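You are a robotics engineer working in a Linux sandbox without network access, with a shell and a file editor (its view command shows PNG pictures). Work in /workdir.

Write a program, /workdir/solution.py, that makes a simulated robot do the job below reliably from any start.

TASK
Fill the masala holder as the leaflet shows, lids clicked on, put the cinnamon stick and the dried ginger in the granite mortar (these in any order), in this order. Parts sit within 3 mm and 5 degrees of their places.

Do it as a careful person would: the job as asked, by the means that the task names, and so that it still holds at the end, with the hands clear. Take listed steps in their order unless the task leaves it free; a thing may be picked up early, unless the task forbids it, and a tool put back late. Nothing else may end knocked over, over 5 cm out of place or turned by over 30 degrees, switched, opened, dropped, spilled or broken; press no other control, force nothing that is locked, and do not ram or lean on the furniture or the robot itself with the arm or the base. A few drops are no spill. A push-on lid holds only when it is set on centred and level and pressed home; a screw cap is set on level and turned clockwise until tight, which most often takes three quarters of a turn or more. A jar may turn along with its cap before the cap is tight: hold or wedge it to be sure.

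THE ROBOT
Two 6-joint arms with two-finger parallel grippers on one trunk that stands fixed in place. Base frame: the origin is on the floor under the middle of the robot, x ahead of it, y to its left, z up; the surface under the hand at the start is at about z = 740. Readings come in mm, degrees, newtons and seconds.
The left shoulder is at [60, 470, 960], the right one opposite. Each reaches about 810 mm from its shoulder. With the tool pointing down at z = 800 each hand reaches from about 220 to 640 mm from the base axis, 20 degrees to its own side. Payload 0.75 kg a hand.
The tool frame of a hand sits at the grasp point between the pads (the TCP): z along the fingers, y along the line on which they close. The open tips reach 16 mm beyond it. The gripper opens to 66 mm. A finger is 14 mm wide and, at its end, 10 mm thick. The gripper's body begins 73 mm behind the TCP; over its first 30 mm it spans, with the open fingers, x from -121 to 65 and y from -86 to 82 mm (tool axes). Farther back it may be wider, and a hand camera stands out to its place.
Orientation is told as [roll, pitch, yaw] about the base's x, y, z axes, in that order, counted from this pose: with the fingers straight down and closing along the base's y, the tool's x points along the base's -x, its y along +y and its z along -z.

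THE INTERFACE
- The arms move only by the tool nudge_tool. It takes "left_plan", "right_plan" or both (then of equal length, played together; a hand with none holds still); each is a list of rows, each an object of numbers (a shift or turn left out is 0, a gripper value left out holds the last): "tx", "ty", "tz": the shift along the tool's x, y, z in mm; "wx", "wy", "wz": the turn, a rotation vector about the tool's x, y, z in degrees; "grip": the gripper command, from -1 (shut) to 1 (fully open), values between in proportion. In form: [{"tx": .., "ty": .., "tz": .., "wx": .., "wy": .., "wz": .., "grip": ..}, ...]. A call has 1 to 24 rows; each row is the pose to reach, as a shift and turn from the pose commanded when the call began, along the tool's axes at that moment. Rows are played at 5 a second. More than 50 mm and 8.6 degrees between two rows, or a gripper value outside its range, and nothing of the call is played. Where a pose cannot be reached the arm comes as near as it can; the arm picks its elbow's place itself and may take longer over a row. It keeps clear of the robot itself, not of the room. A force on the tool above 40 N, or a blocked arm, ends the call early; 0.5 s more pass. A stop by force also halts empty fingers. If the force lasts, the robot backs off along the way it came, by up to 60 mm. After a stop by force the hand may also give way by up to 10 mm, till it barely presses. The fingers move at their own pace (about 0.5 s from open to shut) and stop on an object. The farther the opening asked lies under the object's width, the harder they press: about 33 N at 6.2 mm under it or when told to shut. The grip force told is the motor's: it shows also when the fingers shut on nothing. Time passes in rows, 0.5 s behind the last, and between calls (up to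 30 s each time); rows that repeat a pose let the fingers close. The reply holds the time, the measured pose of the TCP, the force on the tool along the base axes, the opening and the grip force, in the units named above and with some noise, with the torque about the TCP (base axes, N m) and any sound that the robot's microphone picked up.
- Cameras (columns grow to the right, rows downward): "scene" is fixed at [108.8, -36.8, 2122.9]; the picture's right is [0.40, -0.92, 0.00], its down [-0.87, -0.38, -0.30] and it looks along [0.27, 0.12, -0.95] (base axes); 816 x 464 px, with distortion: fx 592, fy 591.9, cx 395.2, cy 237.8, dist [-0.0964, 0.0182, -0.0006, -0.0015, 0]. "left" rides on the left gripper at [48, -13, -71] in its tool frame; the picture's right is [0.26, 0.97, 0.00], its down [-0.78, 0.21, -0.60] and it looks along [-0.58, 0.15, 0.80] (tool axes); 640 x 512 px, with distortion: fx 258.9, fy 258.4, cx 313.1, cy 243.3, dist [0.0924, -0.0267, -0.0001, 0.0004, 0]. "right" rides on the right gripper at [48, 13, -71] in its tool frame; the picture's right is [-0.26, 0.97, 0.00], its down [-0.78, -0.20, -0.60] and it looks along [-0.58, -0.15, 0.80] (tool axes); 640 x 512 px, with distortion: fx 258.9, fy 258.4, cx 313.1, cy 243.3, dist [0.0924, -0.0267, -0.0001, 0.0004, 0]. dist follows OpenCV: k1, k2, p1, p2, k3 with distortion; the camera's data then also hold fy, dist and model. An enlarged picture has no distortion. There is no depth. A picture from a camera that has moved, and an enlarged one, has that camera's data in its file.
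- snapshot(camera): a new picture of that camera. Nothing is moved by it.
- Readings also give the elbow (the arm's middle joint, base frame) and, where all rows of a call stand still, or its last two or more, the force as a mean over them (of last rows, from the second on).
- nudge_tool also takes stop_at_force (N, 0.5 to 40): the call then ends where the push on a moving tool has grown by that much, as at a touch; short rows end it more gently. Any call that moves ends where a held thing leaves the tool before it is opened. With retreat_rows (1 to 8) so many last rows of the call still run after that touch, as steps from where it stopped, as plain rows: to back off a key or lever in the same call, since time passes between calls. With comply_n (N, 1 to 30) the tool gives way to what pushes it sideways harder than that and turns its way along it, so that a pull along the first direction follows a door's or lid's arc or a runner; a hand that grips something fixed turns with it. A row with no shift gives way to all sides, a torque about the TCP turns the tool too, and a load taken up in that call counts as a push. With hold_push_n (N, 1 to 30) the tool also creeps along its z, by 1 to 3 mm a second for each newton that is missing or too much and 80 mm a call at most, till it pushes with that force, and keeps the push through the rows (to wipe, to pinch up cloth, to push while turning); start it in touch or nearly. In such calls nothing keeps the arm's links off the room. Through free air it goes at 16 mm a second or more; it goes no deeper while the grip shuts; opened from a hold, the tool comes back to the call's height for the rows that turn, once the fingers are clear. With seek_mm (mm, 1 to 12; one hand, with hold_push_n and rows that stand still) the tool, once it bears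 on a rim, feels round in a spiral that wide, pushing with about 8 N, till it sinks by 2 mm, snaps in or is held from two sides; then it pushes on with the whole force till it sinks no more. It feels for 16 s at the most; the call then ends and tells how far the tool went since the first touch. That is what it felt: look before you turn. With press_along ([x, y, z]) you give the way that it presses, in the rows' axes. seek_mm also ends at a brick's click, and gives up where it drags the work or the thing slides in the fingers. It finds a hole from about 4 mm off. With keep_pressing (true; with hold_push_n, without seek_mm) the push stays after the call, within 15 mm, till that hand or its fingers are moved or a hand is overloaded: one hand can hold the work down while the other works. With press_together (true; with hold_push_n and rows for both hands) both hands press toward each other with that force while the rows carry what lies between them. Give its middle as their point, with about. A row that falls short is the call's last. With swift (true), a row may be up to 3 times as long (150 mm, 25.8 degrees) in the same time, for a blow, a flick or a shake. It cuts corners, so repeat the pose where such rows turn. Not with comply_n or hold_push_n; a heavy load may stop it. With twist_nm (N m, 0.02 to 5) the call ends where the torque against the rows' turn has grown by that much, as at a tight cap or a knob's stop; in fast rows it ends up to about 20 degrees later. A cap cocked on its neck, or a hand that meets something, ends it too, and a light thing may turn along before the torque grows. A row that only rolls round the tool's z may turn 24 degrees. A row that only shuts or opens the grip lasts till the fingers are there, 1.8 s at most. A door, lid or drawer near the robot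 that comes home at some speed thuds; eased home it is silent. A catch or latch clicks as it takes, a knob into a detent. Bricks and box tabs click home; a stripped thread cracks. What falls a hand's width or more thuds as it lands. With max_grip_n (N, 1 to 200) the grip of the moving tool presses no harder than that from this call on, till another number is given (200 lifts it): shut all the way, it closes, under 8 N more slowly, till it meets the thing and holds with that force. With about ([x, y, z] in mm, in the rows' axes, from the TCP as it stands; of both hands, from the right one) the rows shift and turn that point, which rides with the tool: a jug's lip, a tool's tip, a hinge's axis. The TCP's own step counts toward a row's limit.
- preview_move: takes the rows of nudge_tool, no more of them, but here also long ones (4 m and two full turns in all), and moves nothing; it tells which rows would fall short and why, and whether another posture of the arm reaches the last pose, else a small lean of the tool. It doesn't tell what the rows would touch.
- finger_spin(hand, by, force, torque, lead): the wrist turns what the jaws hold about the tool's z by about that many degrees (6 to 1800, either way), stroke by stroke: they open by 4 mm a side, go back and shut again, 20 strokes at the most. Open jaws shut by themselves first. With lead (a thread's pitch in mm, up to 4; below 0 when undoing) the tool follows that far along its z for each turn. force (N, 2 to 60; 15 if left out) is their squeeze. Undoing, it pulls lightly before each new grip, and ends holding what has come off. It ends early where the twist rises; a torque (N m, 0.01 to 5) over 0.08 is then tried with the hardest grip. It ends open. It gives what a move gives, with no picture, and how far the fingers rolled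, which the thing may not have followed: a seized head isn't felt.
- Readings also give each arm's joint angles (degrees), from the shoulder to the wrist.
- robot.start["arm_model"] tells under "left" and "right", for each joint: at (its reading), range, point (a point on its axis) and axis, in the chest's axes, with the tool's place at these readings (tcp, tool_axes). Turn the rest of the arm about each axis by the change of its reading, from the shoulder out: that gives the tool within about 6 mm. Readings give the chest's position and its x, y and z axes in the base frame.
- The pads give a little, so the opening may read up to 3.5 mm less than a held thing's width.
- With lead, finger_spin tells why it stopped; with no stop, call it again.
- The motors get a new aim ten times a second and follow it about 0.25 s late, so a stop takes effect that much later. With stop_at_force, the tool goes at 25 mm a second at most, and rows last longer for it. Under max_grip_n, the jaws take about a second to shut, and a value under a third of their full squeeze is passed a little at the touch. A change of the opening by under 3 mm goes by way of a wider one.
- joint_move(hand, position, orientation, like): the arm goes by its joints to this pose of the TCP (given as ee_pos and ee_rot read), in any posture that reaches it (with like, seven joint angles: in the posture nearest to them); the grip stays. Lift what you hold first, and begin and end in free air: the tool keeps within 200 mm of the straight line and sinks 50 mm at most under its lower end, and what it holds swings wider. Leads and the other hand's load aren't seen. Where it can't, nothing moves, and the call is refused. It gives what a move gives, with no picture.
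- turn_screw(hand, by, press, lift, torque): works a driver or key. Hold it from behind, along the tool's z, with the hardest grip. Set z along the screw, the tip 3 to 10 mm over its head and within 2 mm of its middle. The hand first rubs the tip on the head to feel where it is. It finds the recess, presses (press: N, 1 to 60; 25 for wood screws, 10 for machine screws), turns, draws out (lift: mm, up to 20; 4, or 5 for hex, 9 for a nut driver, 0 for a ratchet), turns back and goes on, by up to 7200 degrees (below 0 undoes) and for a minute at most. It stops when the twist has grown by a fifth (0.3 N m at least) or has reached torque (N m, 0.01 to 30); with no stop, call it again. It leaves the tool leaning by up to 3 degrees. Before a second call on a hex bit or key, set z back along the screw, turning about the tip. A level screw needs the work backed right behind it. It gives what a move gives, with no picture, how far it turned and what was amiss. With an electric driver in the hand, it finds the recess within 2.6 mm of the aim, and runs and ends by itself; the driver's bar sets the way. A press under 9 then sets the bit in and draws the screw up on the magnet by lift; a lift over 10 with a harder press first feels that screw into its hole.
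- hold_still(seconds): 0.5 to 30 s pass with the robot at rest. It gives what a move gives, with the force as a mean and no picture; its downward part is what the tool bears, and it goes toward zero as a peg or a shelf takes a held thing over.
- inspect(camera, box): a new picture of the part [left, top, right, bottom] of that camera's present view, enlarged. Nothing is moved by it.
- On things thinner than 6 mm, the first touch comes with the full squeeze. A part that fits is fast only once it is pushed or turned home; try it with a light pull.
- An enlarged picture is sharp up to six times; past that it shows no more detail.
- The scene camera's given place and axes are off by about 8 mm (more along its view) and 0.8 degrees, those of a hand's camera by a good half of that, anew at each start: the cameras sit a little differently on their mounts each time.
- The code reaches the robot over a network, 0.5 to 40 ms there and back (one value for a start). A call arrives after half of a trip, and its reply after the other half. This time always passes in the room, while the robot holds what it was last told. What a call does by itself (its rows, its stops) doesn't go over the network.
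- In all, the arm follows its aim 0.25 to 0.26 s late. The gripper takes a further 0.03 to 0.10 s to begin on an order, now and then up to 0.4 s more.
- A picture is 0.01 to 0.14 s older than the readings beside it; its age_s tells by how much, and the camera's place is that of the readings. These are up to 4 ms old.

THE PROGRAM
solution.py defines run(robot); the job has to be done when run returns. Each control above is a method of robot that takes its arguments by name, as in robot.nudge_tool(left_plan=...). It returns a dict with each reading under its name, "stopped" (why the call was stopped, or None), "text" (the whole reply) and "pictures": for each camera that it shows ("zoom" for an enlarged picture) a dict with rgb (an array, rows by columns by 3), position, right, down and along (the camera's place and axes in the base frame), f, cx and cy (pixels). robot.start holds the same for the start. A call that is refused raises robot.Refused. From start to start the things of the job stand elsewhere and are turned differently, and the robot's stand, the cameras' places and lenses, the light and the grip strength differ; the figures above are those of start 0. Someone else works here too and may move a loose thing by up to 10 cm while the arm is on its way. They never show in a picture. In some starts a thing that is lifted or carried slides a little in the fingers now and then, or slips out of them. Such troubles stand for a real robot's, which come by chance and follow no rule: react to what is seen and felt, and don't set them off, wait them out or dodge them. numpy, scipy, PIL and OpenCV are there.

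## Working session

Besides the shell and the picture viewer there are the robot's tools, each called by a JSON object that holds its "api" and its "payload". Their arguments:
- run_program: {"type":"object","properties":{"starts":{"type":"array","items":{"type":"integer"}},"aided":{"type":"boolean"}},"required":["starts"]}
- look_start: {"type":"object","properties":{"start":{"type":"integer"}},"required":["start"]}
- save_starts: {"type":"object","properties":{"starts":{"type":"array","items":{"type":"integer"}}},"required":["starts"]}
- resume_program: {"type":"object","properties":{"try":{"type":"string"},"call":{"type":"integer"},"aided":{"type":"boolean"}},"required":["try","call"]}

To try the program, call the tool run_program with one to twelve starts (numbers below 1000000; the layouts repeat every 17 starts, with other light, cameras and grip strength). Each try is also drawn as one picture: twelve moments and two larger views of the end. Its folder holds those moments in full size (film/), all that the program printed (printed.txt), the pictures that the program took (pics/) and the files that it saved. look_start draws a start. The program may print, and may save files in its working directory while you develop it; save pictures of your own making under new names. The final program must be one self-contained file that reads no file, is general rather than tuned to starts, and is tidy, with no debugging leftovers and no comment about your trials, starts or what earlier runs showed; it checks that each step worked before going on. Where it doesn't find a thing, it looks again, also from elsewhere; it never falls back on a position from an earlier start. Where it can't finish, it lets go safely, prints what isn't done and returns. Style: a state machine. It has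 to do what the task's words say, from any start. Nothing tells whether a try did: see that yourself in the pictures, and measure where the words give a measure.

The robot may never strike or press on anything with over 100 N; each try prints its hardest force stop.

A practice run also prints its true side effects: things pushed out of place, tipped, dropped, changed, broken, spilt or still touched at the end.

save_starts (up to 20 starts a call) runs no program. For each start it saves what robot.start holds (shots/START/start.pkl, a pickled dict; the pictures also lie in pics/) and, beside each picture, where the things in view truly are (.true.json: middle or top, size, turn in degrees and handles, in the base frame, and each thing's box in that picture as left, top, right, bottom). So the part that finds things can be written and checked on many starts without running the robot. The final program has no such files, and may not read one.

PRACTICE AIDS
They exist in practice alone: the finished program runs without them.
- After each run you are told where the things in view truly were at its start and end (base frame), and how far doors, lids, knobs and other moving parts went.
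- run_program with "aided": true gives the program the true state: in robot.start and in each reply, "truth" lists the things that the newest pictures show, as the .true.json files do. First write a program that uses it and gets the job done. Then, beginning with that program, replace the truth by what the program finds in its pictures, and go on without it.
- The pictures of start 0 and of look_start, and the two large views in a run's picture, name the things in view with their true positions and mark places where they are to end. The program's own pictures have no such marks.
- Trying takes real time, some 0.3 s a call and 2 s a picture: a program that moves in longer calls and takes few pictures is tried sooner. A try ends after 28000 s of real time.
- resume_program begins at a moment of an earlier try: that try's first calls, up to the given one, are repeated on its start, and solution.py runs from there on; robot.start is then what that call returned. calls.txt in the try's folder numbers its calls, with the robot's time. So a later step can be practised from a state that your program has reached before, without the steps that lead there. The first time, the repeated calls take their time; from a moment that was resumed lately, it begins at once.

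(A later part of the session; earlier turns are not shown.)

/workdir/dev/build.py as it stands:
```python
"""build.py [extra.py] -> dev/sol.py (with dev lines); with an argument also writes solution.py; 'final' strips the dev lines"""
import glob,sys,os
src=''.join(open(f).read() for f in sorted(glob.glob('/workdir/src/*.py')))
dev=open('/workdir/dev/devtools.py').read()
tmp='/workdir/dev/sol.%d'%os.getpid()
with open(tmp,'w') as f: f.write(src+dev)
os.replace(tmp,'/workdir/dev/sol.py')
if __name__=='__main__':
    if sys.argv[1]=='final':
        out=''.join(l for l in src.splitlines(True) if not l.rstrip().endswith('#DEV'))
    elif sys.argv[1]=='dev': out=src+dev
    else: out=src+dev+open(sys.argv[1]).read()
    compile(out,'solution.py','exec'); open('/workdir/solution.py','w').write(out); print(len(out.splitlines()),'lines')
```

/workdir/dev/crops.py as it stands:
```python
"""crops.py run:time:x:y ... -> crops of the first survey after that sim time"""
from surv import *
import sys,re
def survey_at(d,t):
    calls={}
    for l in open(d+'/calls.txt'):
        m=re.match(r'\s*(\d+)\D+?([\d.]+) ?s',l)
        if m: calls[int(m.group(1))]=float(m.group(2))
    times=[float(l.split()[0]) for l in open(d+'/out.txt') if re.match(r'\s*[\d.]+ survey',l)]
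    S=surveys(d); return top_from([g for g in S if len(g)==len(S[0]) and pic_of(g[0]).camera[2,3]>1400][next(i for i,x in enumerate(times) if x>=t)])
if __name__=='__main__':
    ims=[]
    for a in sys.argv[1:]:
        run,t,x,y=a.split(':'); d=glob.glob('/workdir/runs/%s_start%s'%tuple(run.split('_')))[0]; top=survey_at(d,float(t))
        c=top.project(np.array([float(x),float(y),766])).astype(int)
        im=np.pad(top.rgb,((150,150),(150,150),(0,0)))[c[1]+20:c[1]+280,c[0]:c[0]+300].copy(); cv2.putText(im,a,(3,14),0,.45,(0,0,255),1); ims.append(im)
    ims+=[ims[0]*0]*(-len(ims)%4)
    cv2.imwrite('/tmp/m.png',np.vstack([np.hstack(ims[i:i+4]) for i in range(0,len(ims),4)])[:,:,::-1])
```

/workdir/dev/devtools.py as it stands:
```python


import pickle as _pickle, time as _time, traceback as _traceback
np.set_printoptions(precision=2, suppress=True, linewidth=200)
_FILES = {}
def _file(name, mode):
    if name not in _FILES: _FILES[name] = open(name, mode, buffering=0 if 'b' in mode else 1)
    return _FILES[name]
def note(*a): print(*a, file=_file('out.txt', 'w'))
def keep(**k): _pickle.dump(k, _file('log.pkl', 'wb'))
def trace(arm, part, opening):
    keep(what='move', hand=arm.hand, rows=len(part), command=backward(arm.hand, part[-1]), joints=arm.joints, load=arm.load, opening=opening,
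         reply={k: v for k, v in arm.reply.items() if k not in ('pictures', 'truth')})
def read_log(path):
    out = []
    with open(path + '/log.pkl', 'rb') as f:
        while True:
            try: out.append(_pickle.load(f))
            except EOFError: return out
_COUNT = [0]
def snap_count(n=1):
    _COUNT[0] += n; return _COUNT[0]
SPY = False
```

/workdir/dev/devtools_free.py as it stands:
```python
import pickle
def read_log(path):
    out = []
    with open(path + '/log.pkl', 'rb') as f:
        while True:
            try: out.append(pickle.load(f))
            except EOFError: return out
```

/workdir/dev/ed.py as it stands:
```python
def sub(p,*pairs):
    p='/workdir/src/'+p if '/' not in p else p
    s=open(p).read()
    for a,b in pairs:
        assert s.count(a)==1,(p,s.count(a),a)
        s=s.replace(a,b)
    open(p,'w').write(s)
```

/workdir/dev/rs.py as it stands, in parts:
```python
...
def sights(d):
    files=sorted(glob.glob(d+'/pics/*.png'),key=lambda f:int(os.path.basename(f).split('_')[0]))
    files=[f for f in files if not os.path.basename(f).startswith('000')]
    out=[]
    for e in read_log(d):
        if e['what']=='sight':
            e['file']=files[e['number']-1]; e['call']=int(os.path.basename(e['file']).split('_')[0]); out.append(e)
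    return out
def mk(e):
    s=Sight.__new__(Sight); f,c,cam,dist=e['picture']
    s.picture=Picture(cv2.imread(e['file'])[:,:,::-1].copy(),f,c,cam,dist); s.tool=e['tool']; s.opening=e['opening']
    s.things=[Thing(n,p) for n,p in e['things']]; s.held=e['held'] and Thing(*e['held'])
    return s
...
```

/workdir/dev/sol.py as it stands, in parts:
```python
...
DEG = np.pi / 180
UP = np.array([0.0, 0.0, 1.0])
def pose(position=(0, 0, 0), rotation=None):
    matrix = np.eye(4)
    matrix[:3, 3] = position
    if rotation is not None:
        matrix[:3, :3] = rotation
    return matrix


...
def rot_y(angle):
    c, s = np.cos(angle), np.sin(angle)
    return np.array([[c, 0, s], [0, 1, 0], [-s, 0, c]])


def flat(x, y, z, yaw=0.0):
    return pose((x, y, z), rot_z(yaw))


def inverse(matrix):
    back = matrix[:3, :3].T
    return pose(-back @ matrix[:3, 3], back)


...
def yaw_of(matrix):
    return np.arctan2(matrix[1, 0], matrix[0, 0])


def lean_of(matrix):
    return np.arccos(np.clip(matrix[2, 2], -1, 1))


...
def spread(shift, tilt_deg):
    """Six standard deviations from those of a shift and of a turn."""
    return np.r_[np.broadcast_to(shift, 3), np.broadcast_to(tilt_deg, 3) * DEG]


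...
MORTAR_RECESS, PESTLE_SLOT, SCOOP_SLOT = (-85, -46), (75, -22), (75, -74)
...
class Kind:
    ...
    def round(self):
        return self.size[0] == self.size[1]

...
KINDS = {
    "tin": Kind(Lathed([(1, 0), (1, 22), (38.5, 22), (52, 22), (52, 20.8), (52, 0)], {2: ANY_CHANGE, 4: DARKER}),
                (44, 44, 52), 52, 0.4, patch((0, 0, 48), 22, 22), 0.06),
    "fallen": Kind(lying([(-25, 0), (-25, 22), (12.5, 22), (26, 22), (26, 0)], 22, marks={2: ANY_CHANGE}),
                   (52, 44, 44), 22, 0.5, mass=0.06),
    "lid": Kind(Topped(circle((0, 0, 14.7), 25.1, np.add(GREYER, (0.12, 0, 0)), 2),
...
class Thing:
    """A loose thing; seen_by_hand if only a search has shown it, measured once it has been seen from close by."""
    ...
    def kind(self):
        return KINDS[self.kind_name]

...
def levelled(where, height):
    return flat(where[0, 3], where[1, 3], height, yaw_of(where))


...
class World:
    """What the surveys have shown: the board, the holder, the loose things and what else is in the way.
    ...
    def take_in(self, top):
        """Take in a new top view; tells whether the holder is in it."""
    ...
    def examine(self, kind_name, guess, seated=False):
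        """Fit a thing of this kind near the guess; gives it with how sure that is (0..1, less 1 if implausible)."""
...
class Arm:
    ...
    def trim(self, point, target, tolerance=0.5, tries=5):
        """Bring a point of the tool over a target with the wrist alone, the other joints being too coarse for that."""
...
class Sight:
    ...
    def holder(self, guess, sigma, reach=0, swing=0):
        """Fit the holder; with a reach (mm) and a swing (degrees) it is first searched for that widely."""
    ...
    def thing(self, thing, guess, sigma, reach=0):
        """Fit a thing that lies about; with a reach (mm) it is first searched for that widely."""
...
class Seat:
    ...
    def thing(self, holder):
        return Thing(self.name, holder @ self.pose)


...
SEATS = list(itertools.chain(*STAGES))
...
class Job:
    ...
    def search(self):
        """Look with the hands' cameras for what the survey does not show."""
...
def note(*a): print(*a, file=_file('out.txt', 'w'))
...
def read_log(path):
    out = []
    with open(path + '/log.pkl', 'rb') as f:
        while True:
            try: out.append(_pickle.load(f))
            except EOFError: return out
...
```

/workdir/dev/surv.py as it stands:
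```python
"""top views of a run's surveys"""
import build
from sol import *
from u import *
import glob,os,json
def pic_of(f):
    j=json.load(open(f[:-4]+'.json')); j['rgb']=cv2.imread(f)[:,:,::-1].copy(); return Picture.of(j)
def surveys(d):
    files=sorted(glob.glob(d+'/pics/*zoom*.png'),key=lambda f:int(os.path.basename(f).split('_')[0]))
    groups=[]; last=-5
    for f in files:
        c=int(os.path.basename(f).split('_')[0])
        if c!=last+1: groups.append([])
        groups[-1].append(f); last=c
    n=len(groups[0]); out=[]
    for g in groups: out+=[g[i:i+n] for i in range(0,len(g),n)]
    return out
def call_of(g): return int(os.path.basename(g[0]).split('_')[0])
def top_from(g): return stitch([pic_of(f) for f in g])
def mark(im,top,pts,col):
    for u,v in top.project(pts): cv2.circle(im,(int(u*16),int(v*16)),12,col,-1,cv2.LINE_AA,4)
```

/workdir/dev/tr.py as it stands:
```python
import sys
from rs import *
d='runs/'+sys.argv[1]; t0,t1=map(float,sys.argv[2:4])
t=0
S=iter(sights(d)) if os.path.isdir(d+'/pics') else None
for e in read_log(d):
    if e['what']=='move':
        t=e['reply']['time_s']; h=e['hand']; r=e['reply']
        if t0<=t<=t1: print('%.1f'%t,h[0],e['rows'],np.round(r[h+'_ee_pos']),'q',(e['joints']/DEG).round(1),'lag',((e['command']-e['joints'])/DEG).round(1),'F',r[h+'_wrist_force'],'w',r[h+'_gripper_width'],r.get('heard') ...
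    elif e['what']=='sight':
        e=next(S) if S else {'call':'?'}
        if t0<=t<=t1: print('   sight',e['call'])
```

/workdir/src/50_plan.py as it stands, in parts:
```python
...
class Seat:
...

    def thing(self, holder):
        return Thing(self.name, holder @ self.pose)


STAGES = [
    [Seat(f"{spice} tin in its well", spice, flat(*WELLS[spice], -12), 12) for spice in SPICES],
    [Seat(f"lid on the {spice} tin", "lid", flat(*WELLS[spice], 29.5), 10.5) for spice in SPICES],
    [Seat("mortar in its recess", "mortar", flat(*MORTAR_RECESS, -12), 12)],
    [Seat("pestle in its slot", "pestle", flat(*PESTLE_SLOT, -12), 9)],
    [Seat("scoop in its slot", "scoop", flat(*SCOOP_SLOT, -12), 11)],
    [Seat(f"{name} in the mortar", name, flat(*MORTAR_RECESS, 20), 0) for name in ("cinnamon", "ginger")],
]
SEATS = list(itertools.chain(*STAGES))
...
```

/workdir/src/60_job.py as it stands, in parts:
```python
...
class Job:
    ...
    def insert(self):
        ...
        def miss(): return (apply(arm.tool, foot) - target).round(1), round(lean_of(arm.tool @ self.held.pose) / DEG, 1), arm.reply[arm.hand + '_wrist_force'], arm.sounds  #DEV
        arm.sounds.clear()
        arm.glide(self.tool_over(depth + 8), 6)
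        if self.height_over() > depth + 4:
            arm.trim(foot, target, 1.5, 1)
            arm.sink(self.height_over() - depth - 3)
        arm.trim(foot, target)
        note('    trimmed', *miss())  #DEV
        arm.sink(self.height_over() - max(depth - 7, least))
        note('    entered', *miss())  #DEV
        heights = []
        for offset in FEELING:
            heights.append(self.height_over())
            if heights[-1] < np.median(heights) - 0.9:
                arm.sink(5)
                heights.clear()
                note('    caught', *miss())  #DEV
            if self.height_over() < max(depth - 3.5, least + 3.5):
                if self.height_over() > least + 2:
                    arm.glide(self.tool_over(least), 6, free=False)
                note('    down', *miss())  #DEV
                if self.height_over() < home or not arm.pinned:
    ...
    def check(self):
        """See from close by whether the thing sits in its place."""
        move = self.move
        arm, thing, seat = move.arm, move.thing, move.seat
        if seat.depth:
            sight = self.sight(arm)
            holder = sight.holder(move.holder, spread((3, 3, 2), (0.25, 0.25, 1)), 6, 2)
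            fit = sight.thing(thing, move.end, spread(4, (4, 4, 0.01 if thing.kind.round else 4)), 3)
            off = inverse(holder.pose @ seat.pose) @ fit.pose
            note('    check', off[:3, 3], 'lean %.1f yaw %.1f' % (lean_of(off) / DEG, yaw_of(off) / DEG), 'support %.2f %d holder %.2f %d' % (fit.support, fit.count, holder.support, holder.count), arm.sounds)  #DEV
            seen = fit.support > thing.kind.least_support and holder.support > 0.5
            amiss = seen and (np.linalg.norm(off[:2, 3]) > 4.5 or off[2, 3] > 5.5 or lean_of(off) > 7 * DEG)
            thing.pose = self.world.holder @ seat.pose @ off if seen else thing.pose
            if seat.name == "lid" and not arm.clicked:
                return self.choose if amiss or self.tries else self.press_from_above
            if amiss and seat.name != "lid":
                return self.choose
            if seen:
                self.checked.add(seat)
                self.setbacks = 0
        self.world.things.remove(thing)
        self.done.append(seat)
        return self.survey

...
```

```bash
cd /workdir; cat dev/sh.py | head -30; ls runs/031_start1010/pics | grep -v zoom | grep png | tail -12; ./py dev/crops.py 031_1010:770:403:-145 031_1010:836:403:-145 031_1008:800:420:0 031_1019:880:370:0; ./py dev/tr.py 031_start1010 757 771 | cut -c1-220
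```

```text
"""sh.py run ncols scale call.. : overlay of what the program believed"""
import sys
from rs import *
d='runs/'+sys.argv[1]; S={e['call']:e for e in sights(d)}
ims=[]
for c in sys.argv[4:]:
    c=int(c)
    if c in S:
        s=mk(S[c]); im=canvas(s,2,1.2)
        if s.held: dots(im,s,outliner(s.held.kind.shape,s.picture,s.solids(s.held)[-1:])(s.tool@s.held.pose),(255,0,0))
        for t in s.things: dots(im,s,outliner(t.kind.shape,s.picture,s.solids(t))(t.pose),(0,255,0))
    else:
        im=cv2.imread(glob.glob(f'{d}/pics/{c:03d}_*.png')[0])[:,:,::-1]; im=cv2.resize(im,(1280,int(1280*im.shape[0]/im.shape[1])))
    text(im,str(c)); k=float(sys.argv[3])/2
    ims.append(cv2.resize(im[:800],None,fx=k,fy=k,interpolation=cv2.INTER_AREA))
save('/tmp/m.png',grid(ims,int(sys.argv[2])))
484_right.png
496_right.png
507_right.png
509_right.png
515_right.png
528_right.png
540_right.png
542_right.png
550_right.png
565_right.png
567_right.png
576_right.png
757.7 r 22 [ 413. -126.  816.] q [ 46.   38.6  79.6  -4.8  63.4 -45. ] lag [ 0.  -0.2  0.   0.1 -0.2  0. ] F [2.1, 1.7, 1.5] w 24.8  
   sight 515
760.6 r 6 [ 417. -125.  796.] q [ 46.5  41.9  78.   -6.9  62.9 -44.1] lag [ 0.1 -0.7 -0.2 -0.1 -0.2 -0.1] F [-3.1, -3.6, 1.2] w 24.8  
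761.5 r 2 [ 417. -124.  792.] q [ 46.6  42.5  77.7  -7.1  62.5 -43.8] lag [-0.1 -0.6  0.1  0.2 -0.2 -0.4] F [-0.3, 0.0, -0.4] w 24.8  
762.3 r 1 [ 416. -126.  792.] q [ 46.6  42.5  77.9  -7.1  62.9 -43.8] lag [-0.  -0.6  0.   0.   0.1 -0.3] F [-2.8, -2.2, 1.1] w 24.8  
763.0 r 1 [ 416. -126.  791.] q [ 46.6  42.5  77.9  -7.1  62.9 -43.8] lag [-0.  -0.6  0.  -0.1  0.3 -0.3] F [-0.3, -0.3, 0.8] w 24.8  
763.7 r 1 [ 416. -126.  791.] q [ 46.6  42.5  77.8  -7.1  63.  -44.1] lag [-0.  -0.7  0.1 -0.2  0.3 -0. ] F [0.1, -0.7, 0.5] w 24.8  
764.5 r 1 [ 415. -126.  791.] q [ 46.6  42.5  78.   -7.1  63.  -44.1] lag [-0.  -0.6 -0.1 -0.3  0.5 -0. ] F [1.3, 0.5, -0.9] w 24.8  
765.2 r 1 [ 415. -127.  790.] q [ 46.6  42.5  78.   -7.1  62.9 -44.1] lag [-0.  -0.6 -0.1 -0.4  0.3 -0. ] F [-0.9, -1.6, 0.6] w 24.8  
766.4 r 3 [ 415. -129.  785.] q [ 46.6  43.2  78.   -7.7  62.9 -44. ] lag [-0.  -0.3  0.   0.1 -0.4 -0.1] F [-1.6, -1.4, 2.7] w 24.8  
767.3 r 2 [ 416. -129.  785.] q [ 46.6  43.2  78.   -7.7  62.8 -44. ] lag [-0.1 -1.6 -0.2  0.  -0.   0. ] F [-0.7, 1.6, 0.3] w 24.8  
768.6 r 2 [ 416. -129.  785.] q [ 46.5  43.2  77.9  -7.7  62.9 -44.1] lag [-0.  -1.6 -0.1  0.  -0.1  0.1] F [-1.0, -0.5, -1.5] w 35.1  
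770.4 r 6 [ 417. -128.  830.] q [ 46.5  38.8  76.5  -7.4  68.3 -44.6] lag [-0.1 -2.8 -0.5 -0.   0.3  0.1] F [0.6, 0.7, -1.6] w 35.1  
   sight 528
```

View /tmp/m.png

```text
The path /tmp/m.png does not exist. Please provide a valid path.
```

```bash
cd /workdir; ./py dev/crops.py 031_1010:770:403:-145 031_1010:836:403:-145 031_1008:800:420:0 031_1019:880:370:0; cp /tmp/m.png /tmp/a.png; python - <<'E'
import cv2,numpy as np
a=cv2.imread('/tmp/a.png')
b=[cv2.imread('/workdir/runs/031_start1010/pics/%s_right.png'%n) for n in ('515','528')]
b=np.hstack([cv2.resize(x[60:400,110:530],(600,486)) for x in b])
cv2.imwrite('/tmp/b.png',np.vstack([a,b]))
E
```

```text
(no output)
```

View /tmp/b.png

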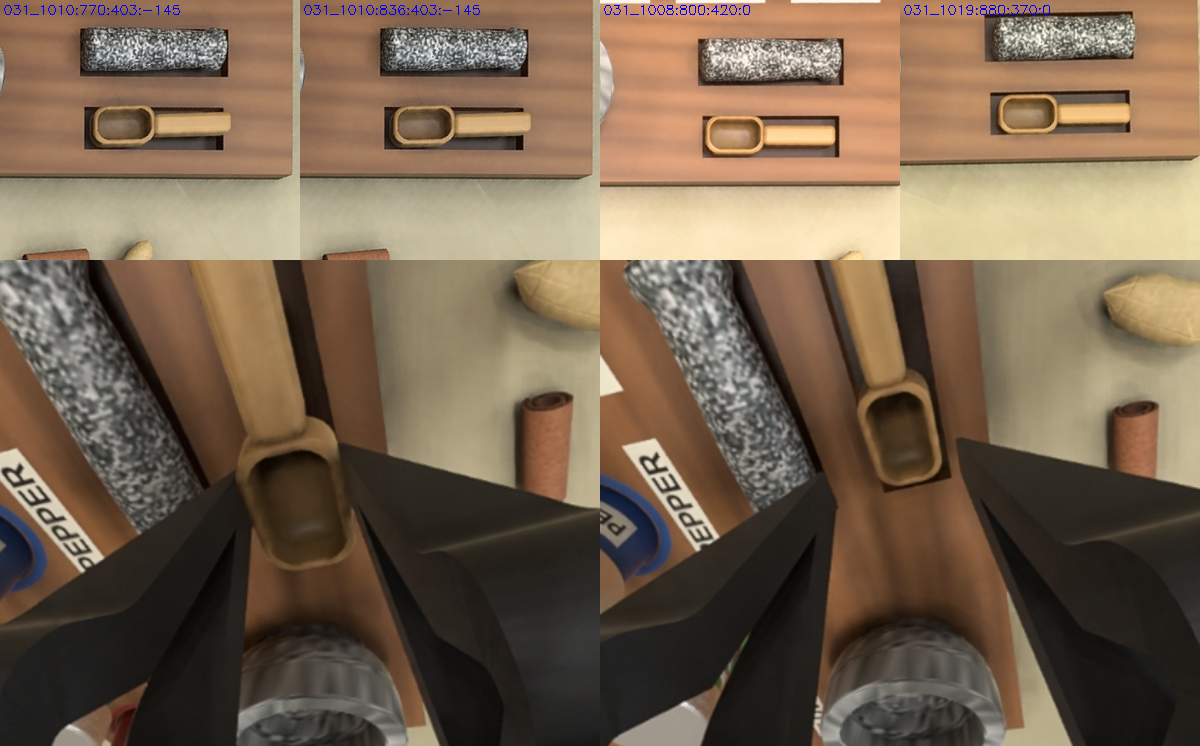

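```bash
cd /workdir; cat > dev/st_long.py <<'E'
import glob,re,sys,numpy as np
def vec(s): return [float(x) for x in re.search(r'\[([^\]]*)\]',s).group(1).split()]
for name in ('scoop','pestle'):
    print(name)
    for f in sorted(glob.glob('/workdir/runs/0[23]*/out.txt')):
        run=f.split('/')[-2]
        if run<(sys.argv[1] if len(sys.argv)>1 else '028'): continue
        L=open(f).read().split('\n'); on=False; row=''
        for l in L:
            if re.match(r'\s+\w+ (left|right) to ',l): on=('to %s in'%name) in l; row=''
            if not on: continue
            s=l.strip()
            if s.startswith('in hand'): row+=' ih %s'%np.round(vec(s),1)[[0,2,4]]
            if s.startswith('trimmed'): row+=' T%s'%vec(s)
            if s.startswith('feel'): row+='f'
            if s.startswith('down'): row+=' D%s'%vec(s)
            if s.startswith('check'): print(' ',run.replace('start',''),row,'|',np.round(vec(s),1),re.search(r'lean \S+ yaw \S+',s).group(0)); on=False
E
python dev/st_long.py | cut -c1-170
```

```text
scoop
  028_24  ih [ 1.3 -3.   2.5] T[0.2, -0.3, 13.7] D[-0.3, -0.8, 2.1] | [ 0.8 -0.9  0.1] lean 0.8 yaw -0.1
  028_31  ih [-0.8  0.8 -0.3] T[0.4, -0.2, 13.4] D[-0.0, -0.4, 4.8] | [-0.9 -0.4 -0.2] lean 1.3 yaw 0.4
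  028_33  ih [ 0.5 -1.3  1.2] T[-0.2, -0.1, 13.1] D[0.6, 1.2, 4.3] | [-3.1 -0.8 -1.2] lean 3.0 yaw 0.2
  028_38  ih [-0.6 -0.5  1.2] T[0.2, -0.4, 13.0] D[0.2, -0.3, 4.7] | [ 0.7 -1.5  0.4] lean 1.0 yaw 0.1
  028_52  ih [2.1 0.5 0.2] T[0.4, 0.2, 13.2]ffffff D[-1.4, -1.5, 4.8] | [2.5 0.8 1. ] lean 1.6 yaw -0.3
  029_1003  ih [-1.  -1.   1.2] T[-0.2, -0.2, 12.6] D[-0.2, -0.6, 2.2] | [ 0.3 -0.7 -0.2] lean 1.3 yaw -0.1
  029_1004  ih [-1.  -0.4  0.3] T[0.2, 0.4, 10.4] D[-0.5, 0.2, 4.7] | [-2.   0.5 -0.2] lean 2.6 yaw 0.2
  029_1006  ih [-1.1 -1.5  1.4] T[-0.4, 0.0, 12.0] D[0.3, 0.9, 5.4] | [ 0.5 -1.2 -0.3] lean 1.6 yaw -0.1
  029_1011  ih [-1.5 -1.1  1. ] T[-0.1, 0.2, 11.7] D[-1.3, 0.3, 2.3] | [-2.2  0.6 -1.5] lean 2.8 yaw 0.0
  029_1014  ih [ 0.9 -0.  -0.3] T[-0.3, 0.4, 13.3] D[-1.2, 0.1, 6.0] | [-1.2 -0.5  0.7] lean 0.9 yaw -0.9
  031_1005  ih [-1.2 -1.5  4.8] T[-1.5, -1.3, 12.1] D[-2.4, -2.3, 5.6] | [ 1.7 -0.6  2.3] lean 0.9 yaw 0.4
  031_1008  ih [ 0.8 -1.7  1.6] T[0.7, 0.4, 10.8] D[0.1, -0.4, 4.0] | [-0.6 -0.   0.9] lean 2.0 yaw 0.1
  031_1009  ih [-2.5 -2.1  2.2] T[0.1, 0.3, 12.6]fff D[-2.0, -0.9, 0.2] | [ 0.2  0.1 -0.7] lean 1.7 yaw 0.1
  031_1010  ih [-1.  -2.3  2.3] T[-0.7, -0.4, 12.1] D[-0.7, -2.8, 6.8] | [1.6 2.  1.4] lean 3.8 yaw 0.8
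  031_1012  ih [ 1.2  1.  -1.1] T[0.4, 0.7, 11.0] D[0.5, 0.8, 6.0] | [-1.4  0.4  1.7] lean 0.8 yaw 0.5
  031_1013  ih [ 0.3 -1.8  4.2] T[0.1, -0.4, 11.2] D[-0.9, -0.1, 5.0] | [ 0.4 -1.   0.6] lean 0.6 yaw 1.0
  031_1015  ih [0.9 0.  0.1] T[-0.5, -0.6, 6.8] D[0.9, 0.7, 6.5] | [-2.  1.  1.] lean 0.5 yaw 0.6
  031_1016  ih [ 0.  -2.3  1.3] T[-0.3, 0.0, 13.4] D[0.1, 0.5, 3.2] | [-1.7 -0.5 -1.3] lean 2.4 yaw -0.3
  031_1017  ih [ 0.   0.7 -0.4] T[0.6, -0.6, 12.6] D[1.0, 0.8, 3.5] | [ 1.2  0.6 -2. ] lean 4.0 yaw 0.2
  031_1019  ih [-1.8 -1.6  2.6] T[-0.5, -1.0, 12.3] D[-0.9, -0.3, 2.5] | [ 1.4 -2.  -1.3] lean 4.5 yaw 0.1
pestle
  028_24  ih [-0.1 -2.4  1.5] T[-0.1, -0.9, 11.7] D[0.2, -0.0, 2.7] | [-0.8  1.4  2.3] lean 1.9 yaw 0.1
  028_31  ih [0.2 1.4 0.2] T[0.1, 0.3, 11.7] D[-0.2, 0.1, 8.9] | [-1.  -1.9  1. ] lean 5.0 yaw -1.0
  028_33  ih [ 1.3  0.5 -1.3] T[-0.3, -0.7, 6.2] D[-0.3, 0.3, 8.2] | [ 1.9 -0.4  2.1] lean 1.0 yaw 0.3
  028_38  ih [ 1.9  2.  -0.1] T[0.0, 0.2, 12.6] D[-0.1, 0.2, 7.2] | [ 3.8 -0.9  3.2] lean 1.5 yaw -0.2
  028_52  ih [0.2 2.3 0.9] T[-0.3, -1.0, 11.5] D[1.2, 0.3, 8.5] | [1.3 0.2 2.5] lean 4.0 yaw 0.1
  029_1003  ih [ 0.1  1.1 -0.5] T[-0.1, -0.4, 9.3] D[-0.4, -1.1, 5.9] | [ 4.  -1.8  3. ] lean 2.0 yaw -0.6
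  029_1004  ih [ 0.7  0.3 -2.5] T[-0.4, 0.3, 9.1] D[1.9, 1.7, 8.2] | [-1.4  2.1  1.6] lean 1.1 yaw -0.4
  029_1006  ih [ 0.4  0.8 -1.1] T[-0.1, 0.2, 7.1] D[0.6, -1.2, 5.5] | [ 3.3 -0.4  2.3] lean 1.9 yaw 0.3
  029_1011  ih [ 0.7  1.3 -0.6] T[-1.2, -0.5, 5.1] D[-0.5, -0.4, 7.6] | [1.4 0.8 2.6] lean 1.1 yaw 0.8
  029_1014  ih [ 0.9  1.6 -0.6] T[0.2, 0.1, 7.1] D[-0.0, 0.1, 7.6] | [0.3 0.2 3.9] lean 1.0 yaw 0.3
  031_1005  ih [-0.   0.1 -0.7] T[-0.2, -0.3, 9.3] D[-0.7, -1.0, 2.4] | [ 2.9 -1.9  0.8] lean 0.1 yaw -1.2
  031_1008  ih [ 1.1  0.9 -1.5] T[0.2, -0.2, 6.3] D[-0.0, 0.3, 5.0] | [-0.2  1.2  0.1] lean 1.3 yaw 0.4
  031_1009  ih [ 0.3 -0.7 -0.9] T[0.2, -0.7, 7.9] D[0.0, -0.2, 1.3] | [ 2.  -1.9  2.3] lean 0.7 yaw -0.2
  031_1010  ih [ 0.8 -0.6 -0.3] T[0.3, 0.3, 8.8] D[1.5, 1.4, 4.2] | [-1.   1.6  2.4] lean 1.2 yaw -0.1
  031_1012  ih [ 2.2  2.  -1.9] T[-0.3, -0.2, 6.1] D[-0.1, -0.4, 5.2] | [ 1.6 -1.2  1.7] lean 7.4 yaw 0.1
  031_1012  ih [ 1.  -1.8  2.6] T[-0.1, 0.2, 11.2] D[-1.8, -1.0, 2.5] | [ 1.2 -1.1  5.1] lean 7.4 yaw -0.8
  031_1012  ih [ 0.8 -2.   0.1] T[-0.0, -0.4, 8.4] D[-0.2, 1.0, 1.9] | [-0.4 -0.7  1.2] lean 3.5 yaw 0.3
  031_1013  ih [0.8 1.2 0.2] T[-0.3, -0.5, 10.5] D[0.1, 0.1, 9.1] | [-1.   0.5  1. ] lean 1.8 yaw 0.4
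  031_1015  ih [ 1.9  1.7 -0.6] T[-0.1, -0.3, 10.3] D[0.2, -0.1, 8.8] | [ 2.9 -0.7  5. ] lean 1.2 yaw 0.4
  031_1016  ih [ 0.1  0.8 -0.4] T[-0.2, -0.4, 6.8] D[0.0, -0.6, 5.4] | [ 3.  -0.7  3.1] lean 1.2 yaw 0.2
  031_1017  ih [-0.3 -1.  -0.3] T[-0.0, 0.3, 9.1] D[-0.1, -0.5, 3.5] | [ 2.9 -1.4  2.6] lean 2.2 yaw 0.1
  031_1019  ih [-0.7  2.6  0.1] T[0.1, -0.7, 6.4] D[-0.7, -1.3, 6.2] | [ 3.1 -1.8  2.2] lean 4.4 yaw -0.4
```

```bash
cd /workdir; cat > dev/st_long2.py <<'E'
from surv import *
import sys,sol
sol.note=lambda *a:None
for d in sorted(glob.glob('/workdir/runs/0[23]*')):
    run=d.split('/')[-1]
    if run<sys.argv[1] or run.startswith('030'): continue
    if 'to cinnamon in the mortar' not in open(d+'/out.txt').read(): continue
    try:
        S=surveys(d); w=World(); w.take_in(top_from(S[-1]))
    except Exception as e: print(run,e); continue
    row=run
    for seat in SEATS[9:11]:
        where=w.holder@seat.pose
        th,sure=w.examine(seat.kind_name,where,seated=True); off=inverse(where)@th.pose
        row+='  %s u %5.1f v %5.1f yaw %4.1f sure %.2f'%(seat.name,off[0,3],off[1,3],yaw_of(off)/DEG,sure)
    print(row,flush=True)
E
./py dev/st_long2.py 028
```

```text
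028_start24  pestle u  -1.4 v  -1.1 yaw  0.3 sure 0.61  scoop u   2.7 v  -0.5 yaw -1.0 sure 0.71
028_start31  pestle u   0.6 v  -0.7 yaw 180.0 sure 0.57  scoop u  -0.5 v  -0.7 yaw  0.1 sure 0.82
028_start33  pestle u  -1.9 v  -0.0 yaw  1.4 sure 0.70  scoop u  -2.1 v  -0.4 yaw  0.1 sure 0.86
028_start38  pestle u   1.0 v   1.1 yaw  0.1 sure 0.60  scoop u  -0.3 v   1.6 yaw  2.4 sure 0.86
028_start52  pestle u  -0.9 v  -1.0 yaw -0.2 sure 0.69  scoop u   1.9 v   0.4 yaw -0.4 sure 0.91
029_start1003  pestle u   1.6 v  -1.2 yaw -0.4 sure 0.72  scoop u   0.4 v  -0.8 yaw -0.2 sure 0.85
029_start1004  pestle u  -1.1 v   1.9 yaw  0.7 sure 0.50  scoop u  -1.5 v   1.0 yaw -0.3 sure 0.83
029_start1006  pestle u  -0.2 v  -0.5 yaw -0.0 sure 0.57  scoop u   0.8 v  -0.6 yaw -1.2 sure 0.77
029_start1011  pestle u   1.0 v   0.4 yaw 177.3 sure 0.46  scoop u  -1.1 v   0.6 yaw  0.0 sure 0.89
029_start1014  pestle u  -1.8 v   0.1 yaw  0.4 sure 0.72  scoop u  -1.4 v  -0.2 yaw -1.0 sure 0.79
031_start1005  pestle u   2.8 v  -0.9 yaw  0.0 sure 0.59  scoop u   2.3 v  -0.6 yaw -0.6 sure 0.68
031_start1008  pestle u  -0.3 v   0.9 yaw  0.7 sure 0.79  scoop u  -1.0 v   0.5 yaw -0.2 sure 0.91
031_start1009  pestle u   0.7 v  -0.5 yaw 179.7 sure 0.48  scoop u   1.0 v   0.3 yaw  0.1 sure 0.82
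031_start1010  pestle u  -1.8 v   1.7 yaw  0.1 sure 0.79  scoop u   1.8 v   1.4 yaw -0.5 sure 0.48
031_start1012  pestle u  -0.5 v  -0.3 yaw  0.5 sure 0.79  scoop u  -2.0 v   0.8 yaw  0.3 sure 0.93
031_start1013  pestle u   0.6 v   0.1 yaw  0.5 sure 0.67  scoop u   0.2 v  -0.1 yaw  2.5 sure 0.70
031_start1015  pestle u  -1.1 v  -0.5 yaw  0.5 sure 0.83  scoop u  -1.9 v   1.4 yaw  0.4 sure 0.89
031_start1016  pestle u  -0.6 v  -0.6 yaw  0.2 sure 0.85  scoop u  -0.6 v  -1.0 yaw -0.6 sure 0.94
031_start1017  pestle u   1.7 v  -0.9 yaw  0.2 sure 0.63  scoop u  -0.2 v   0.6 yaw -0.2 sure 0.52
031_start1019  pestle u   2.7 v  -1.0 yaw  0.1 sure 0.59  scoop u   2.4 v  -1.2 yaw -0.0 sure 0.86
```

```bash
cd /workdir; cat dev/rs.py; cat > dev/st_long3.py <<'E'
from rs import *
import sys,sol,glob
sol.note=lambda *a:None
for seat in SEATS[9:11][::-1]:
  print(seat.name)
  for d in sorted(glob.glob('/workdir/runs/0[23]*')):
    run=d.split('/')[-1]
    if run<sys.argv[1] or run.startswith('030'): continue
    S={e['number']:e for e in sights(d)}
    log=list(read_log(d+'/log.pkl')) if 0 else None
    prev=None
    for n,e in sorted(S.items()):
        if prev is not None and prev['held'] and prev['held'][0]==seat.name and not e['held']:
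            s=mk(e); th=[t for t in s.things if t.name==seat.name]
            if th and abs(th[-1].pose[2,3]-758)<9:
                th=th[-1]; end=levelled(th.pose,754); hg=end@inverse(seat.pose)
                h=s.holder(hg,spread((3,3,2),(.25,.25,1)),6,2)
                if h.support>0.5:
                    end=h.pose@seat.pose
                    fit=s.thing(th,end,spread(4,4),3); off=inverse(end)@fit.pose
                    row='%s x %5.1f z %5.1f pitch %5.1f roll %5.1f sup %.2f %d'%(run,off[0,3],off[2,3],np.arcsin(off[2,0])/DEG,np.arcsin(off[2,1])/DEG,fit.support,fit.count)
                    for pitch in (0,6,-8):
                        g=end@pose(UP*abs(np.sin(pitch*DEG))*43,rot_y(-pitch*DEG))
                        f=s.thing(th,g,spread((2,2,.5),(.3,.3,1.5)),3)
                        row+=' | %.2f %.3f x %4.1f'%(f.support,f.strength,(inverse(g)@f.pose)[0,3])
                    print(row,flush=True)
        prev=e
E
./py dev/st_long3.py 028
```

```text
"""replay sights of a run"""
import build
from sol import *
from u import *
import glob,os,pickle
from devtools_free import read_log
class FA: pass
def sights(d):
    files=sorted(glob.glob(d+'/pics/*.png'),key=lambda f:int(os.path.basename(f).split('_')[0]))
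    files=[f for f in files if not os.path.basename(f).startswith('000')]
    out=[]
    for e in read_log(d):
        if e['what']=='sight':
            e['file']=files[e['number']-1]; e['call']=int(os.path.basename(e['file']).split('_')[0]); out.append(e)
    return out
def mk(e):
    s=Sight.__new__(Sight); f,c,cam,dist=e['picture']
    s.picture=Picture(cv2.imread(e['file'])[:,:,::-1].copy(),f,c,cam,dist); s.tool=e['tool']; s.opening=e['opening']
    s.things=[Thing(n,p) for n,p in e['things']]; s.held=e['held'] and Thing(*e['held'])
    return s
def canvas(s,k=2,gain=1.0): return cv2.resize(np.clip(s.picture.rgb*gain,0,255).astype(np.uint8),None,fx=k,fy=k,interpolation=cv2.INTER_CUBIC)
def dots(im,s,outline,col,k=2):
    pts=outline.points if hasattr(outline,'points') else outline
    if len(pts)==0: return
    for u,v in s.picture.project(pts):
        if abs(u)<2000 and abs(v)<2000: cv2.circle(im,(int((u+.5)*k*16-8),int((v+.5)*k*16-8)),20,col,-1,cv2.LINE_AA,4)
def text(im,t): cv2.putText(im,t,(6,24),0,0.7,(255,255,0),2)
scoop
028_start24 x  -1.3 z  -3.7 pitch  -4.2 roll   0.1 sup 0.95 108 | 0.88 0.554 x  0.8 | 0.76 0.470 x  1.9 | 0.60 0.374 x -0.1
028_start31 x  -1.2 z  -1.0 pitch  -1.6 roll   0.7 sup 0.99 92 | 1.00 0.505 x -0.4 | 0.76 0.383 x  2.9 | 0.54 0.260 x  5.7
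028_start33 x  -2.9 z  -1.4 pitch  -2.5 roll  -1.4 sup 0.97 110 | 0.94 0.552 x -2.1 | 0.77 0.447 x -0.8 | 0.67 0.359 x  0.8
028_start38 x   0.5 z  -0.2 pitch  -1.1 roll   1.3 sup 0.93 94 | 0.93 0.525 x  0.8 | 0.71 0.391 x  2.0 | 0.59 0.324 x  0.7
028_start52 x   2.5 z   0.9 pitch   0.5 roll   2.6 sup 0.89 109 | 0.89 0.518 x  2.5 | 0.69 0.408 x  3.0 | 0.57 0.316 x -2.4
029_start1003 x   0.7 z   0.4 pitch  -0.6 roll   0.3 sup 0.91 87 | 0.91 0.507 x  0.7 | 0.71 0.377 x  1.7 | 0.62 0.329 x  0.3
029_start1004 x  -1.9 z  -0.3 pitch  -1.9 roll  -1.9 sup 0.95 101 | 0.92 0.548 x -1.5 | 0.74 0.426 x -0.3 | 0.58 0.342 x  1.7
029_start1006 x   0.6 z  -0.3 pitch  -1.5 roll  -0.5 sup 0.99 105 | 1.00 0.621 x  0.9 | 0.78 0.475 x  2.1 | 0.75 0.447 x -0.1
029_start1011 x  -2.1 z  -1.5 pitch  -2.7 roll   0.0 sup 0.97 104 | 0.89 0.540 x -1.2 | 0.74 0.425 x  0.0 | 0.52 0.316 x  1.9
029_start1014 x  -1.1 z   0.6 pitch  -0.8 roll  -0.1 sup 0.94 79 | 0.96 0.478 x -1.2 | 0.77 0.376 x -0.6 | 0.33 0.158 x  1.1
031_start1005 x   1.7 z   2.2 pitch  -0.5 roll   0.8 sup 0.92 112 | 0.93 0.602 x  2.0 | 0.76 0.488 x  3.4 | 0.64 0.387 x -1.1
031_start1008 x  -0.8 z   0.5 pitch  -0.8 roll  -0.2 sup 0.95 88 | 0.96 0.523 x -0.8 | 0.76 0.395 x  0.4 | 0.55 0.294 x  2.7
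031_start1009 x   0.2 z  -0.8 pitch  -1.4 roll  -0.8 sup 0.92 98 | 0.91 0.501 x  0.7 | 0.68 0.350 x  1.8 | 0.55 0.301 x  4.9
031_start1010 x   2.6 z   3.3 pitch   4.3 roll  -2.6 sup 0.91 101 | 0.77 0.457 x  1.1 | 0.89 0.544 x  3.0 | 0.61 0.371 x -0.5
031_start1012 x  -1.2 z   1.6 pitch   0.1 roll  -0.7 sup 0.98 99 | 0.95 0.482 x -1.8 | 0.78 0.382 x -0.7 | 0.56 0.289 x -1.6
031_start1013 x   0.4 z   0.6 pitch  -0.6 roll  -0.3 sup 0.98 121 | 0.94 0.657 x  0.5 | 0.78 0.548 x  2.0 | 0.72 0.490 x -0.2
031_start1015 x  -1.9 z   0.9 pitch   0.4 roll  -0.3 sup 0.97 105 | 0.94 0.557 x -2.3 | 0.86 0.490 x -1.2 | 0.59 0.355 x -3.1
031_start1016 x  -1.3 z  -1.0 pitch  -1.8 roll   0.6 sup 0.98 88 | 0.90 0.491 x -0.5 | 0.78 0.413 x  0.2 | 0.52 0.289 x  5.4
031_start1017 x   1.2 z  -2.1 pitch  -3.9 roll  -1.1 sup 0.98 107 | 0.99 0.597 x  2.4 | 0.73 0.419 x  3.4 | 0.60 0.356 x  1.7
031_start1019 x   1.4 z  -1.4 pitch  -4.0 roll  -2.2 sup 0.93 98 | 0.91 0.500 x  2.5 | 0.72 0.361 x  3.2 | 0.63 0.330 x  1.1
pestle
028_start24 x   8.5 z   7.7 pitch   8.9 roll   4.2 sup 0.92 129 | 0.64 0.375 x  3.8 | 0.47 0.281 x  3.8 | 0.46 0.246 x  3.0
028_start24 x   1.8 z   3.1 pitch  -2.7 roll   0.0 sup 0.70 87 | 0.69 0.378 x -1.6 | 0.60 0.338 x -0.5 | 0.57 0.290 x -2.9
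028_start31 x   0.0 z   2.2 pitch   4.7 roll   0.4 sup 0.66 88 | 0.64 0.357 x -1.1 | 0.60 0.336 x  1.0 | 0.53 0.299 x  2.5
028_start33 x   1.9 z   2.2 pitch   1.0 roll  -0.0 sup 0.94 99 | 0.90 0.544 x  0.5 | 0.83 0.513 x  1.4 | 0.58 0.307 x -0.9
028_start38 x   3.7 z   3.2 pitch   1.5 roll   0.1 sup 0.88 107 | 0.72 0.439 x -0.1 | 0.80 0.471 x  2.2 | 0.47 0.266 x  2.7
028_start52 x   1.3 z   2.5 pitch   2.8 roll  -2.6 sup 0.80 106 | 0.73 0.428 x  1.5 | 0.76 0.441 x  2.1 | 0.49 0.264 x -1.4
029_start1003 x   4.0 z   3.0 pitch   2.0 roll   0.0 sup 0.89 101 | 0.80 0.452 x  1.9 | 0.83 0.470 x  3.0 | 0.46 0.229 x -0.5
029_start1004 x  -1.2 z   1.6 pitch   1.2 roll   0.0 sup 0.73 92 | 0.67 0.364 x -1.7 | 0.67 0.364 x -0.2 | 0.52 0.294 x  1.3
029_start1006 x   3.4 z   2.5 pitch   2.1 roll   0.8 sup 0.82 110 | 0.74 0.427 x  1.5 | 0.78 0.453 x  3.2 | 0.52 0.266 x -0.5
029_start1011 x   1.5 z   3.0 pitch  -0.6 roll  -1.2 sup 0.73 96 | 0.65 0.368 x -1.2 | 0.63 0.341 x  0.1 | 0.48 0.256 x  1.7
029_start1014 x   0.5 z   4.0 pitch   0.5 roll  -0.0 sup 0.79 101 | 0.69 0.386 x -2.0 | 0.69 0.388 x -0.0 | 0.57 0.310 x  1.5
031_start1005 x   3.4 z   1.9 pitch   1.9 roll   2.1 sup 0.88 124 | 0.85 0.486 x  2.9 | 0.76 0.428 x  3.6 | 0.52 0.271 x  1.2
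031_start1008 x  -0.2 z   0.2 pitch  -1.2 roll  -0.0 sup 0.89 89 | 0.83 0.464 x -0.4 | 0.68 0.400 x  0.9 | 0.61 0.359 x  6.2
031_start1009 x   2.1 z   2.3 pitch   0.6 roll   0.2 sup 0.88 104 | 0.87 0.485 x  0.7 | 0.79 0.443 x  2.1 | 0.62 0.318 x -1.6
031_start1010 x  -1.6 z   1.9 pitch   1.8 roll   3.7 sup 0.83 107 | 0.77 0.423 x -2.2 | 0.73 0.410 x -1.4 | 0.57 0.312 x  1.4
031_start1012 x   2.1 z   2.7 pitch   3.5 roll  -6.4 sup 0.76 102 | 0.75 0.383 x  1.5 | 0.75 0.381 x  2.9 | 0.55 0.252 x -0.5
031_start1012 x   1.1 z   4.9 pitch   6.9 roll  -2.6 sup 0.82 116 | 0.68 0.376 x -0.3 | 0.82 0.435 x  0.8 | 0.49 0.242 x -2.8
031_start1012 x  -0.4 z   1.2 pitch  -3.5 roll   0.0 sup 0.62 86 | 0.48 0.224 x  0.6 | 0.51 0.224 x -1.6 | 0.52 0.244 x -2.2
031_start1013 x  -1.1 z   1.1 pitch  -1.9 roll   0.2 sup 0.90 103 | 0.81 0.531 x -1.5 | 0.61 0.360 x -1.5 | 0.74 0.491 x -2.6
031_start1015 x  -0.1 z   2.4 pitch   2.3 roll  -6.7 sup 0.81 109 | 0.74 0.421 x -1.2 | 0.81 0.463 x  0.8 | 0.63 0.332 x -3.0
031_start1016 x   3.1 z   3.1 pitch   1.2 roll   0.2 sup 0.99 104 | 0.80 0.490 x  1.0 | 0.84 0.518 x  2.6 | 0.60 0.320 x  0.1
031_start1017 x   2.9 z   2.6 pitch   2.2 roll   0.2 sup 0.82 109 | 0.80 0.443 x  1.9 | 0.75 0.415 x  3.7 | 0.50 0.260 x -1.2
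031_start1019 x   3.9 z   2.7 pitch   3.6 roll   0.1 sup 0.86 100 | 0.80 0.409 x  2.7 | 0.82 0.425 x  3.5 | 0.43 0.195 x -0.0
```

```bash
cd /workdir; cat > /tmp/e3.py <<'E'
from ed import sub
sub('50_plan.py',
('''    def thing(self, holder):
        return Thing(self.name, holder @ self.pose)
''','''    def thing(self, holder):
        return Thing(self.name, holder @ self.pose)

    def holds(self, off):
        """Whether a thing that is seen at this pose in the seat's frame is home."""
        if KINDS[self.kind_name].round:
            near = np.linalg.norm(off[:2, 3]) < 4.5 and lean_of(off) < 7 * DEG
        else:
            most_rise = 2 if self.name == "scoop" else 6.5
            near = np.linalg.norm(off[:2, 3]) < 5.5 and -7 < np.arcsin(off[2, 0]) / DEG < most_rise
        return near and off[2, 3] < 5.5
'''),
('''STAGES = [
''','''# The scoop is aimed a little toward its bowl's end: unlike the bowl, its handle could stay on the rim unfelt.
STAGES = [
'''),
('flat(*SCOOP_SLOT, -12), 11)','flat(*SCOOP_SLOT, -12) @ flat(-0.6, 0, 0), 11)'))
sub('60_job.py',
('''            amiss = seen and (np.linalg.norm(off[:2, 3]) > 4.5 or off[2, 3] > 5.5 or lean_of(off) > 7 * DEG)
''','''            amiss = seen and not seat.holds(off)
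'''),
("'lean %.1f yaw %.1f' % (lean_of(off) / DEG, yaw_of(off) / DEG), 'support %.2f %d holder","'lean %.1f yaw %.1f pitch %.1f' % (lean_of(off) / DEG, yaw_of(off) / DEG, np.arcsin(off[2, 0]) / DEG), 'support %.2f %d holder"),
('''        note('    entered', *miss())  #DEV
''','''        note('    entered', *miss())  #DEV
        if not self.held.kind.round:
            arm.trim(foot, target, 0.8, 3)
            note('    centred', *miss())  #DEV
'''))
E
./py /tmp/e3.py; for r in 1012 1015; do grep -B9 -A6 "no longer in sight" runs/031_start$r/out.txt | cut -c1-210; echo; done; for r in 1013 1019; do grep -B7 -A12 "SETBACK" runs/031_start$r/out.txt | cut -c1-190; echo; done
```

```text
 454.0 survey
    142 holder [432.76  72.06] -90.0 mor(285,-246,746/0) lid(621,85,744/7) lid(523,546,740/0) pes(505,-207,746/0) sco(407,-277,746/0) cin(264,71,746/0) gin(282,-25,746/0)
 459.4 choose
    lid left to lid on the cardamom tin tilt 8 effort 1.4 
 459.4 approach
    found [-2.25 -1.51  1.93] lean 0.1 (0.0) yaw -0.0 support 0.99 0.97 77
 473.5 grasp
    found [0.01 1.8  0.16] lean 0.1 (0.1) yaw 0.0 support 0.00 0.00 0
    found [0. 0. 0.] lean 0.1 (0.1) yaw 0.0 support 0.00 0.00 0
SETBACK Setback('the lid is no longer in sight') 
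 475.4 recover
 479.6 survey
    158 holder [432.76  72.06] -90.0 mor(285,-246,746/0) lid(621,85,744/7) lid(593,532,740/0) pes(505,-207,746/0) sco(407,-277,746/0) cin(264,71,746/0) gin(282,-25,746/0)
 486.9 choose
    lid left to lid on the cardamom tin tilt 8 effort 1.5 
 486.9 approach

 487.4 survey
    131 holder [482.2   -2.13] -90.4 mor(435,-247,746/0) lid(602,221,746/0) lid(445,341,746/0) pes(552,-283,746/0) sco(463,-368,746/0) cin(413,201,746/0) gin(335,-10,746/0)
 493.3 choose
    lid left to lid on the clove tin tilt 8 effort 1.9 
 493.3 approach
    found [-1.55 -0.12  1.49] lean 0.0 (0.0) yaw -0.0 support 0.85 0.81 66
 504.4 grasp
    found [0. 0. 0.] lean 0.0 (0.0) yaw 0.0 support 0.00 0.00 0
    found [0. 0. 0.] lean 0.0 (0.0) yaw 0.0 support 0.00 0.00 0
SETBACK Setback('the lid is no longer in sight') 
 506.4 recover
 510.5 survey
    144 holder [482.2   -2.13] -90.4 mor(435,-247,746/0) lid(602,221,746/0) lid(375,383,746/0) pes(552,-282,746/0) sco(463,-368,746/0) cin(413,201,746/0) gin(335,-10,746/0)
 515.7 choose
    lid left to lid on the clove tin tilt 8 effort 2.2 
 515.7 approach

    found [0.3  1.33 1.32] lean 0.0 (0.0) yaw -0.0 support 0.83 0.78 100
 803.1 grasp
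    found [-0.12  0.12 -0.29] lean 0.0 (0.0) yaw -0.1 support 0.78 0.75 94
    at [ 0.02 -0.35  0.73] dz -0.7 q2 30.9 q5 44.9
    width 24.9 31.9
 808.3 carry
    STOP time_s: 812.7 | left_ee_pos: [59.5, 149.8, 1095.5] | left_ee_rot: [0.1, -5.8, -90.3] | left_wrist_force: [0.2, 0.1, 0.0] | left_moment: [-0.03, 0.02, 0.01] | left_gripper_width: 60.
SETBACK Stopped('stopped in row 9 (right hand): the held thing left the tool; the commanded pose is now the measured one') 
 812.7 recover
 817.3 survey
    239 holder [511.17 -33.55] 2.8 sco(458,-364,746/0) cin(348,166,746/0) gin(413,-210,746/0)
 822.6 choose
    scoop right to scoop in its slot tilt -20 effort 5.0 
 822.6 approach
    found [1.25 2.43 1.33] lean 0.1 (0.0) yaw -1.1 support 0.81 0.78 99
 837.9 grasp
    found [0.24 0.23 0.35] lean 0.2 (0.1) yaw 0.2 support 0.81 0.77 98
    at [0.85 0.   0.33] dz -0.0 q2 34.0 q5 51.6
    width 24.8 31.6
 843.4 carry

    found [ 1.7   0.31 -0.83] lean 0.2 (0.0) yaw 0.0 support 0.93 0.92 164
 536.7 grasp
    found [ 0.05 -0.2  -0.04] lean 0.3 (0.2) yaw 0.0 support 0.86 0.85 165
    at [-0.49  0.71 -0.97] dz 1.1 q2 27.9 q5 29.1
    width 12.4 33.4
 541.7 carry
    STOP time_s: 545.7 | left_ee_pos: [59.3, 149.6, 1093.3] | left_ee_rot: [0.0, -5.1, -90.0] | left_wrist_force: [-0.4, -1.3, 0.9] | left_moment: [0.09, 0.01, 0.01] | left_gripper_width: 59
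SETBACK Stopped('stopped in row 13 (right hand): the held thing left the tool; the commanded pose is now the measured one') 
 545.7 recover
 549.6 survey
    125 holder [441.6   82.56] -89.1 mor(404,-158,746/0) pes(518,-197,746/0) sco(598,-81,746/0) cin(579,172,746/0) gin(275,144,746/0)
 553.3 choose
    mortar right to None tilt 24 effort 7.0 
 553.3 approach
    found [ 0.05  1.4  -0.24] lean 0.2 (0.0) yaw -0.0 support 0.89 0.87 112
 570.1 grasp
    found [0.2  0.2  0.02] lean 0.4 (0.2) yaw -0.0 support 0.80 0.77 105
    at [-1.11  1.06 -0.45] dz 0.9 q2 27.2 q5 25.6
    width 12.8 32.7
 575.1 carry
```

```bash
cd /workdir; python dev/build.py dev/x_drop2.py; tail -3 solution.py
```

```text
2578 lines
        return choose()
    job.carry, job.choose = carry, choose_until
    job.run()
```

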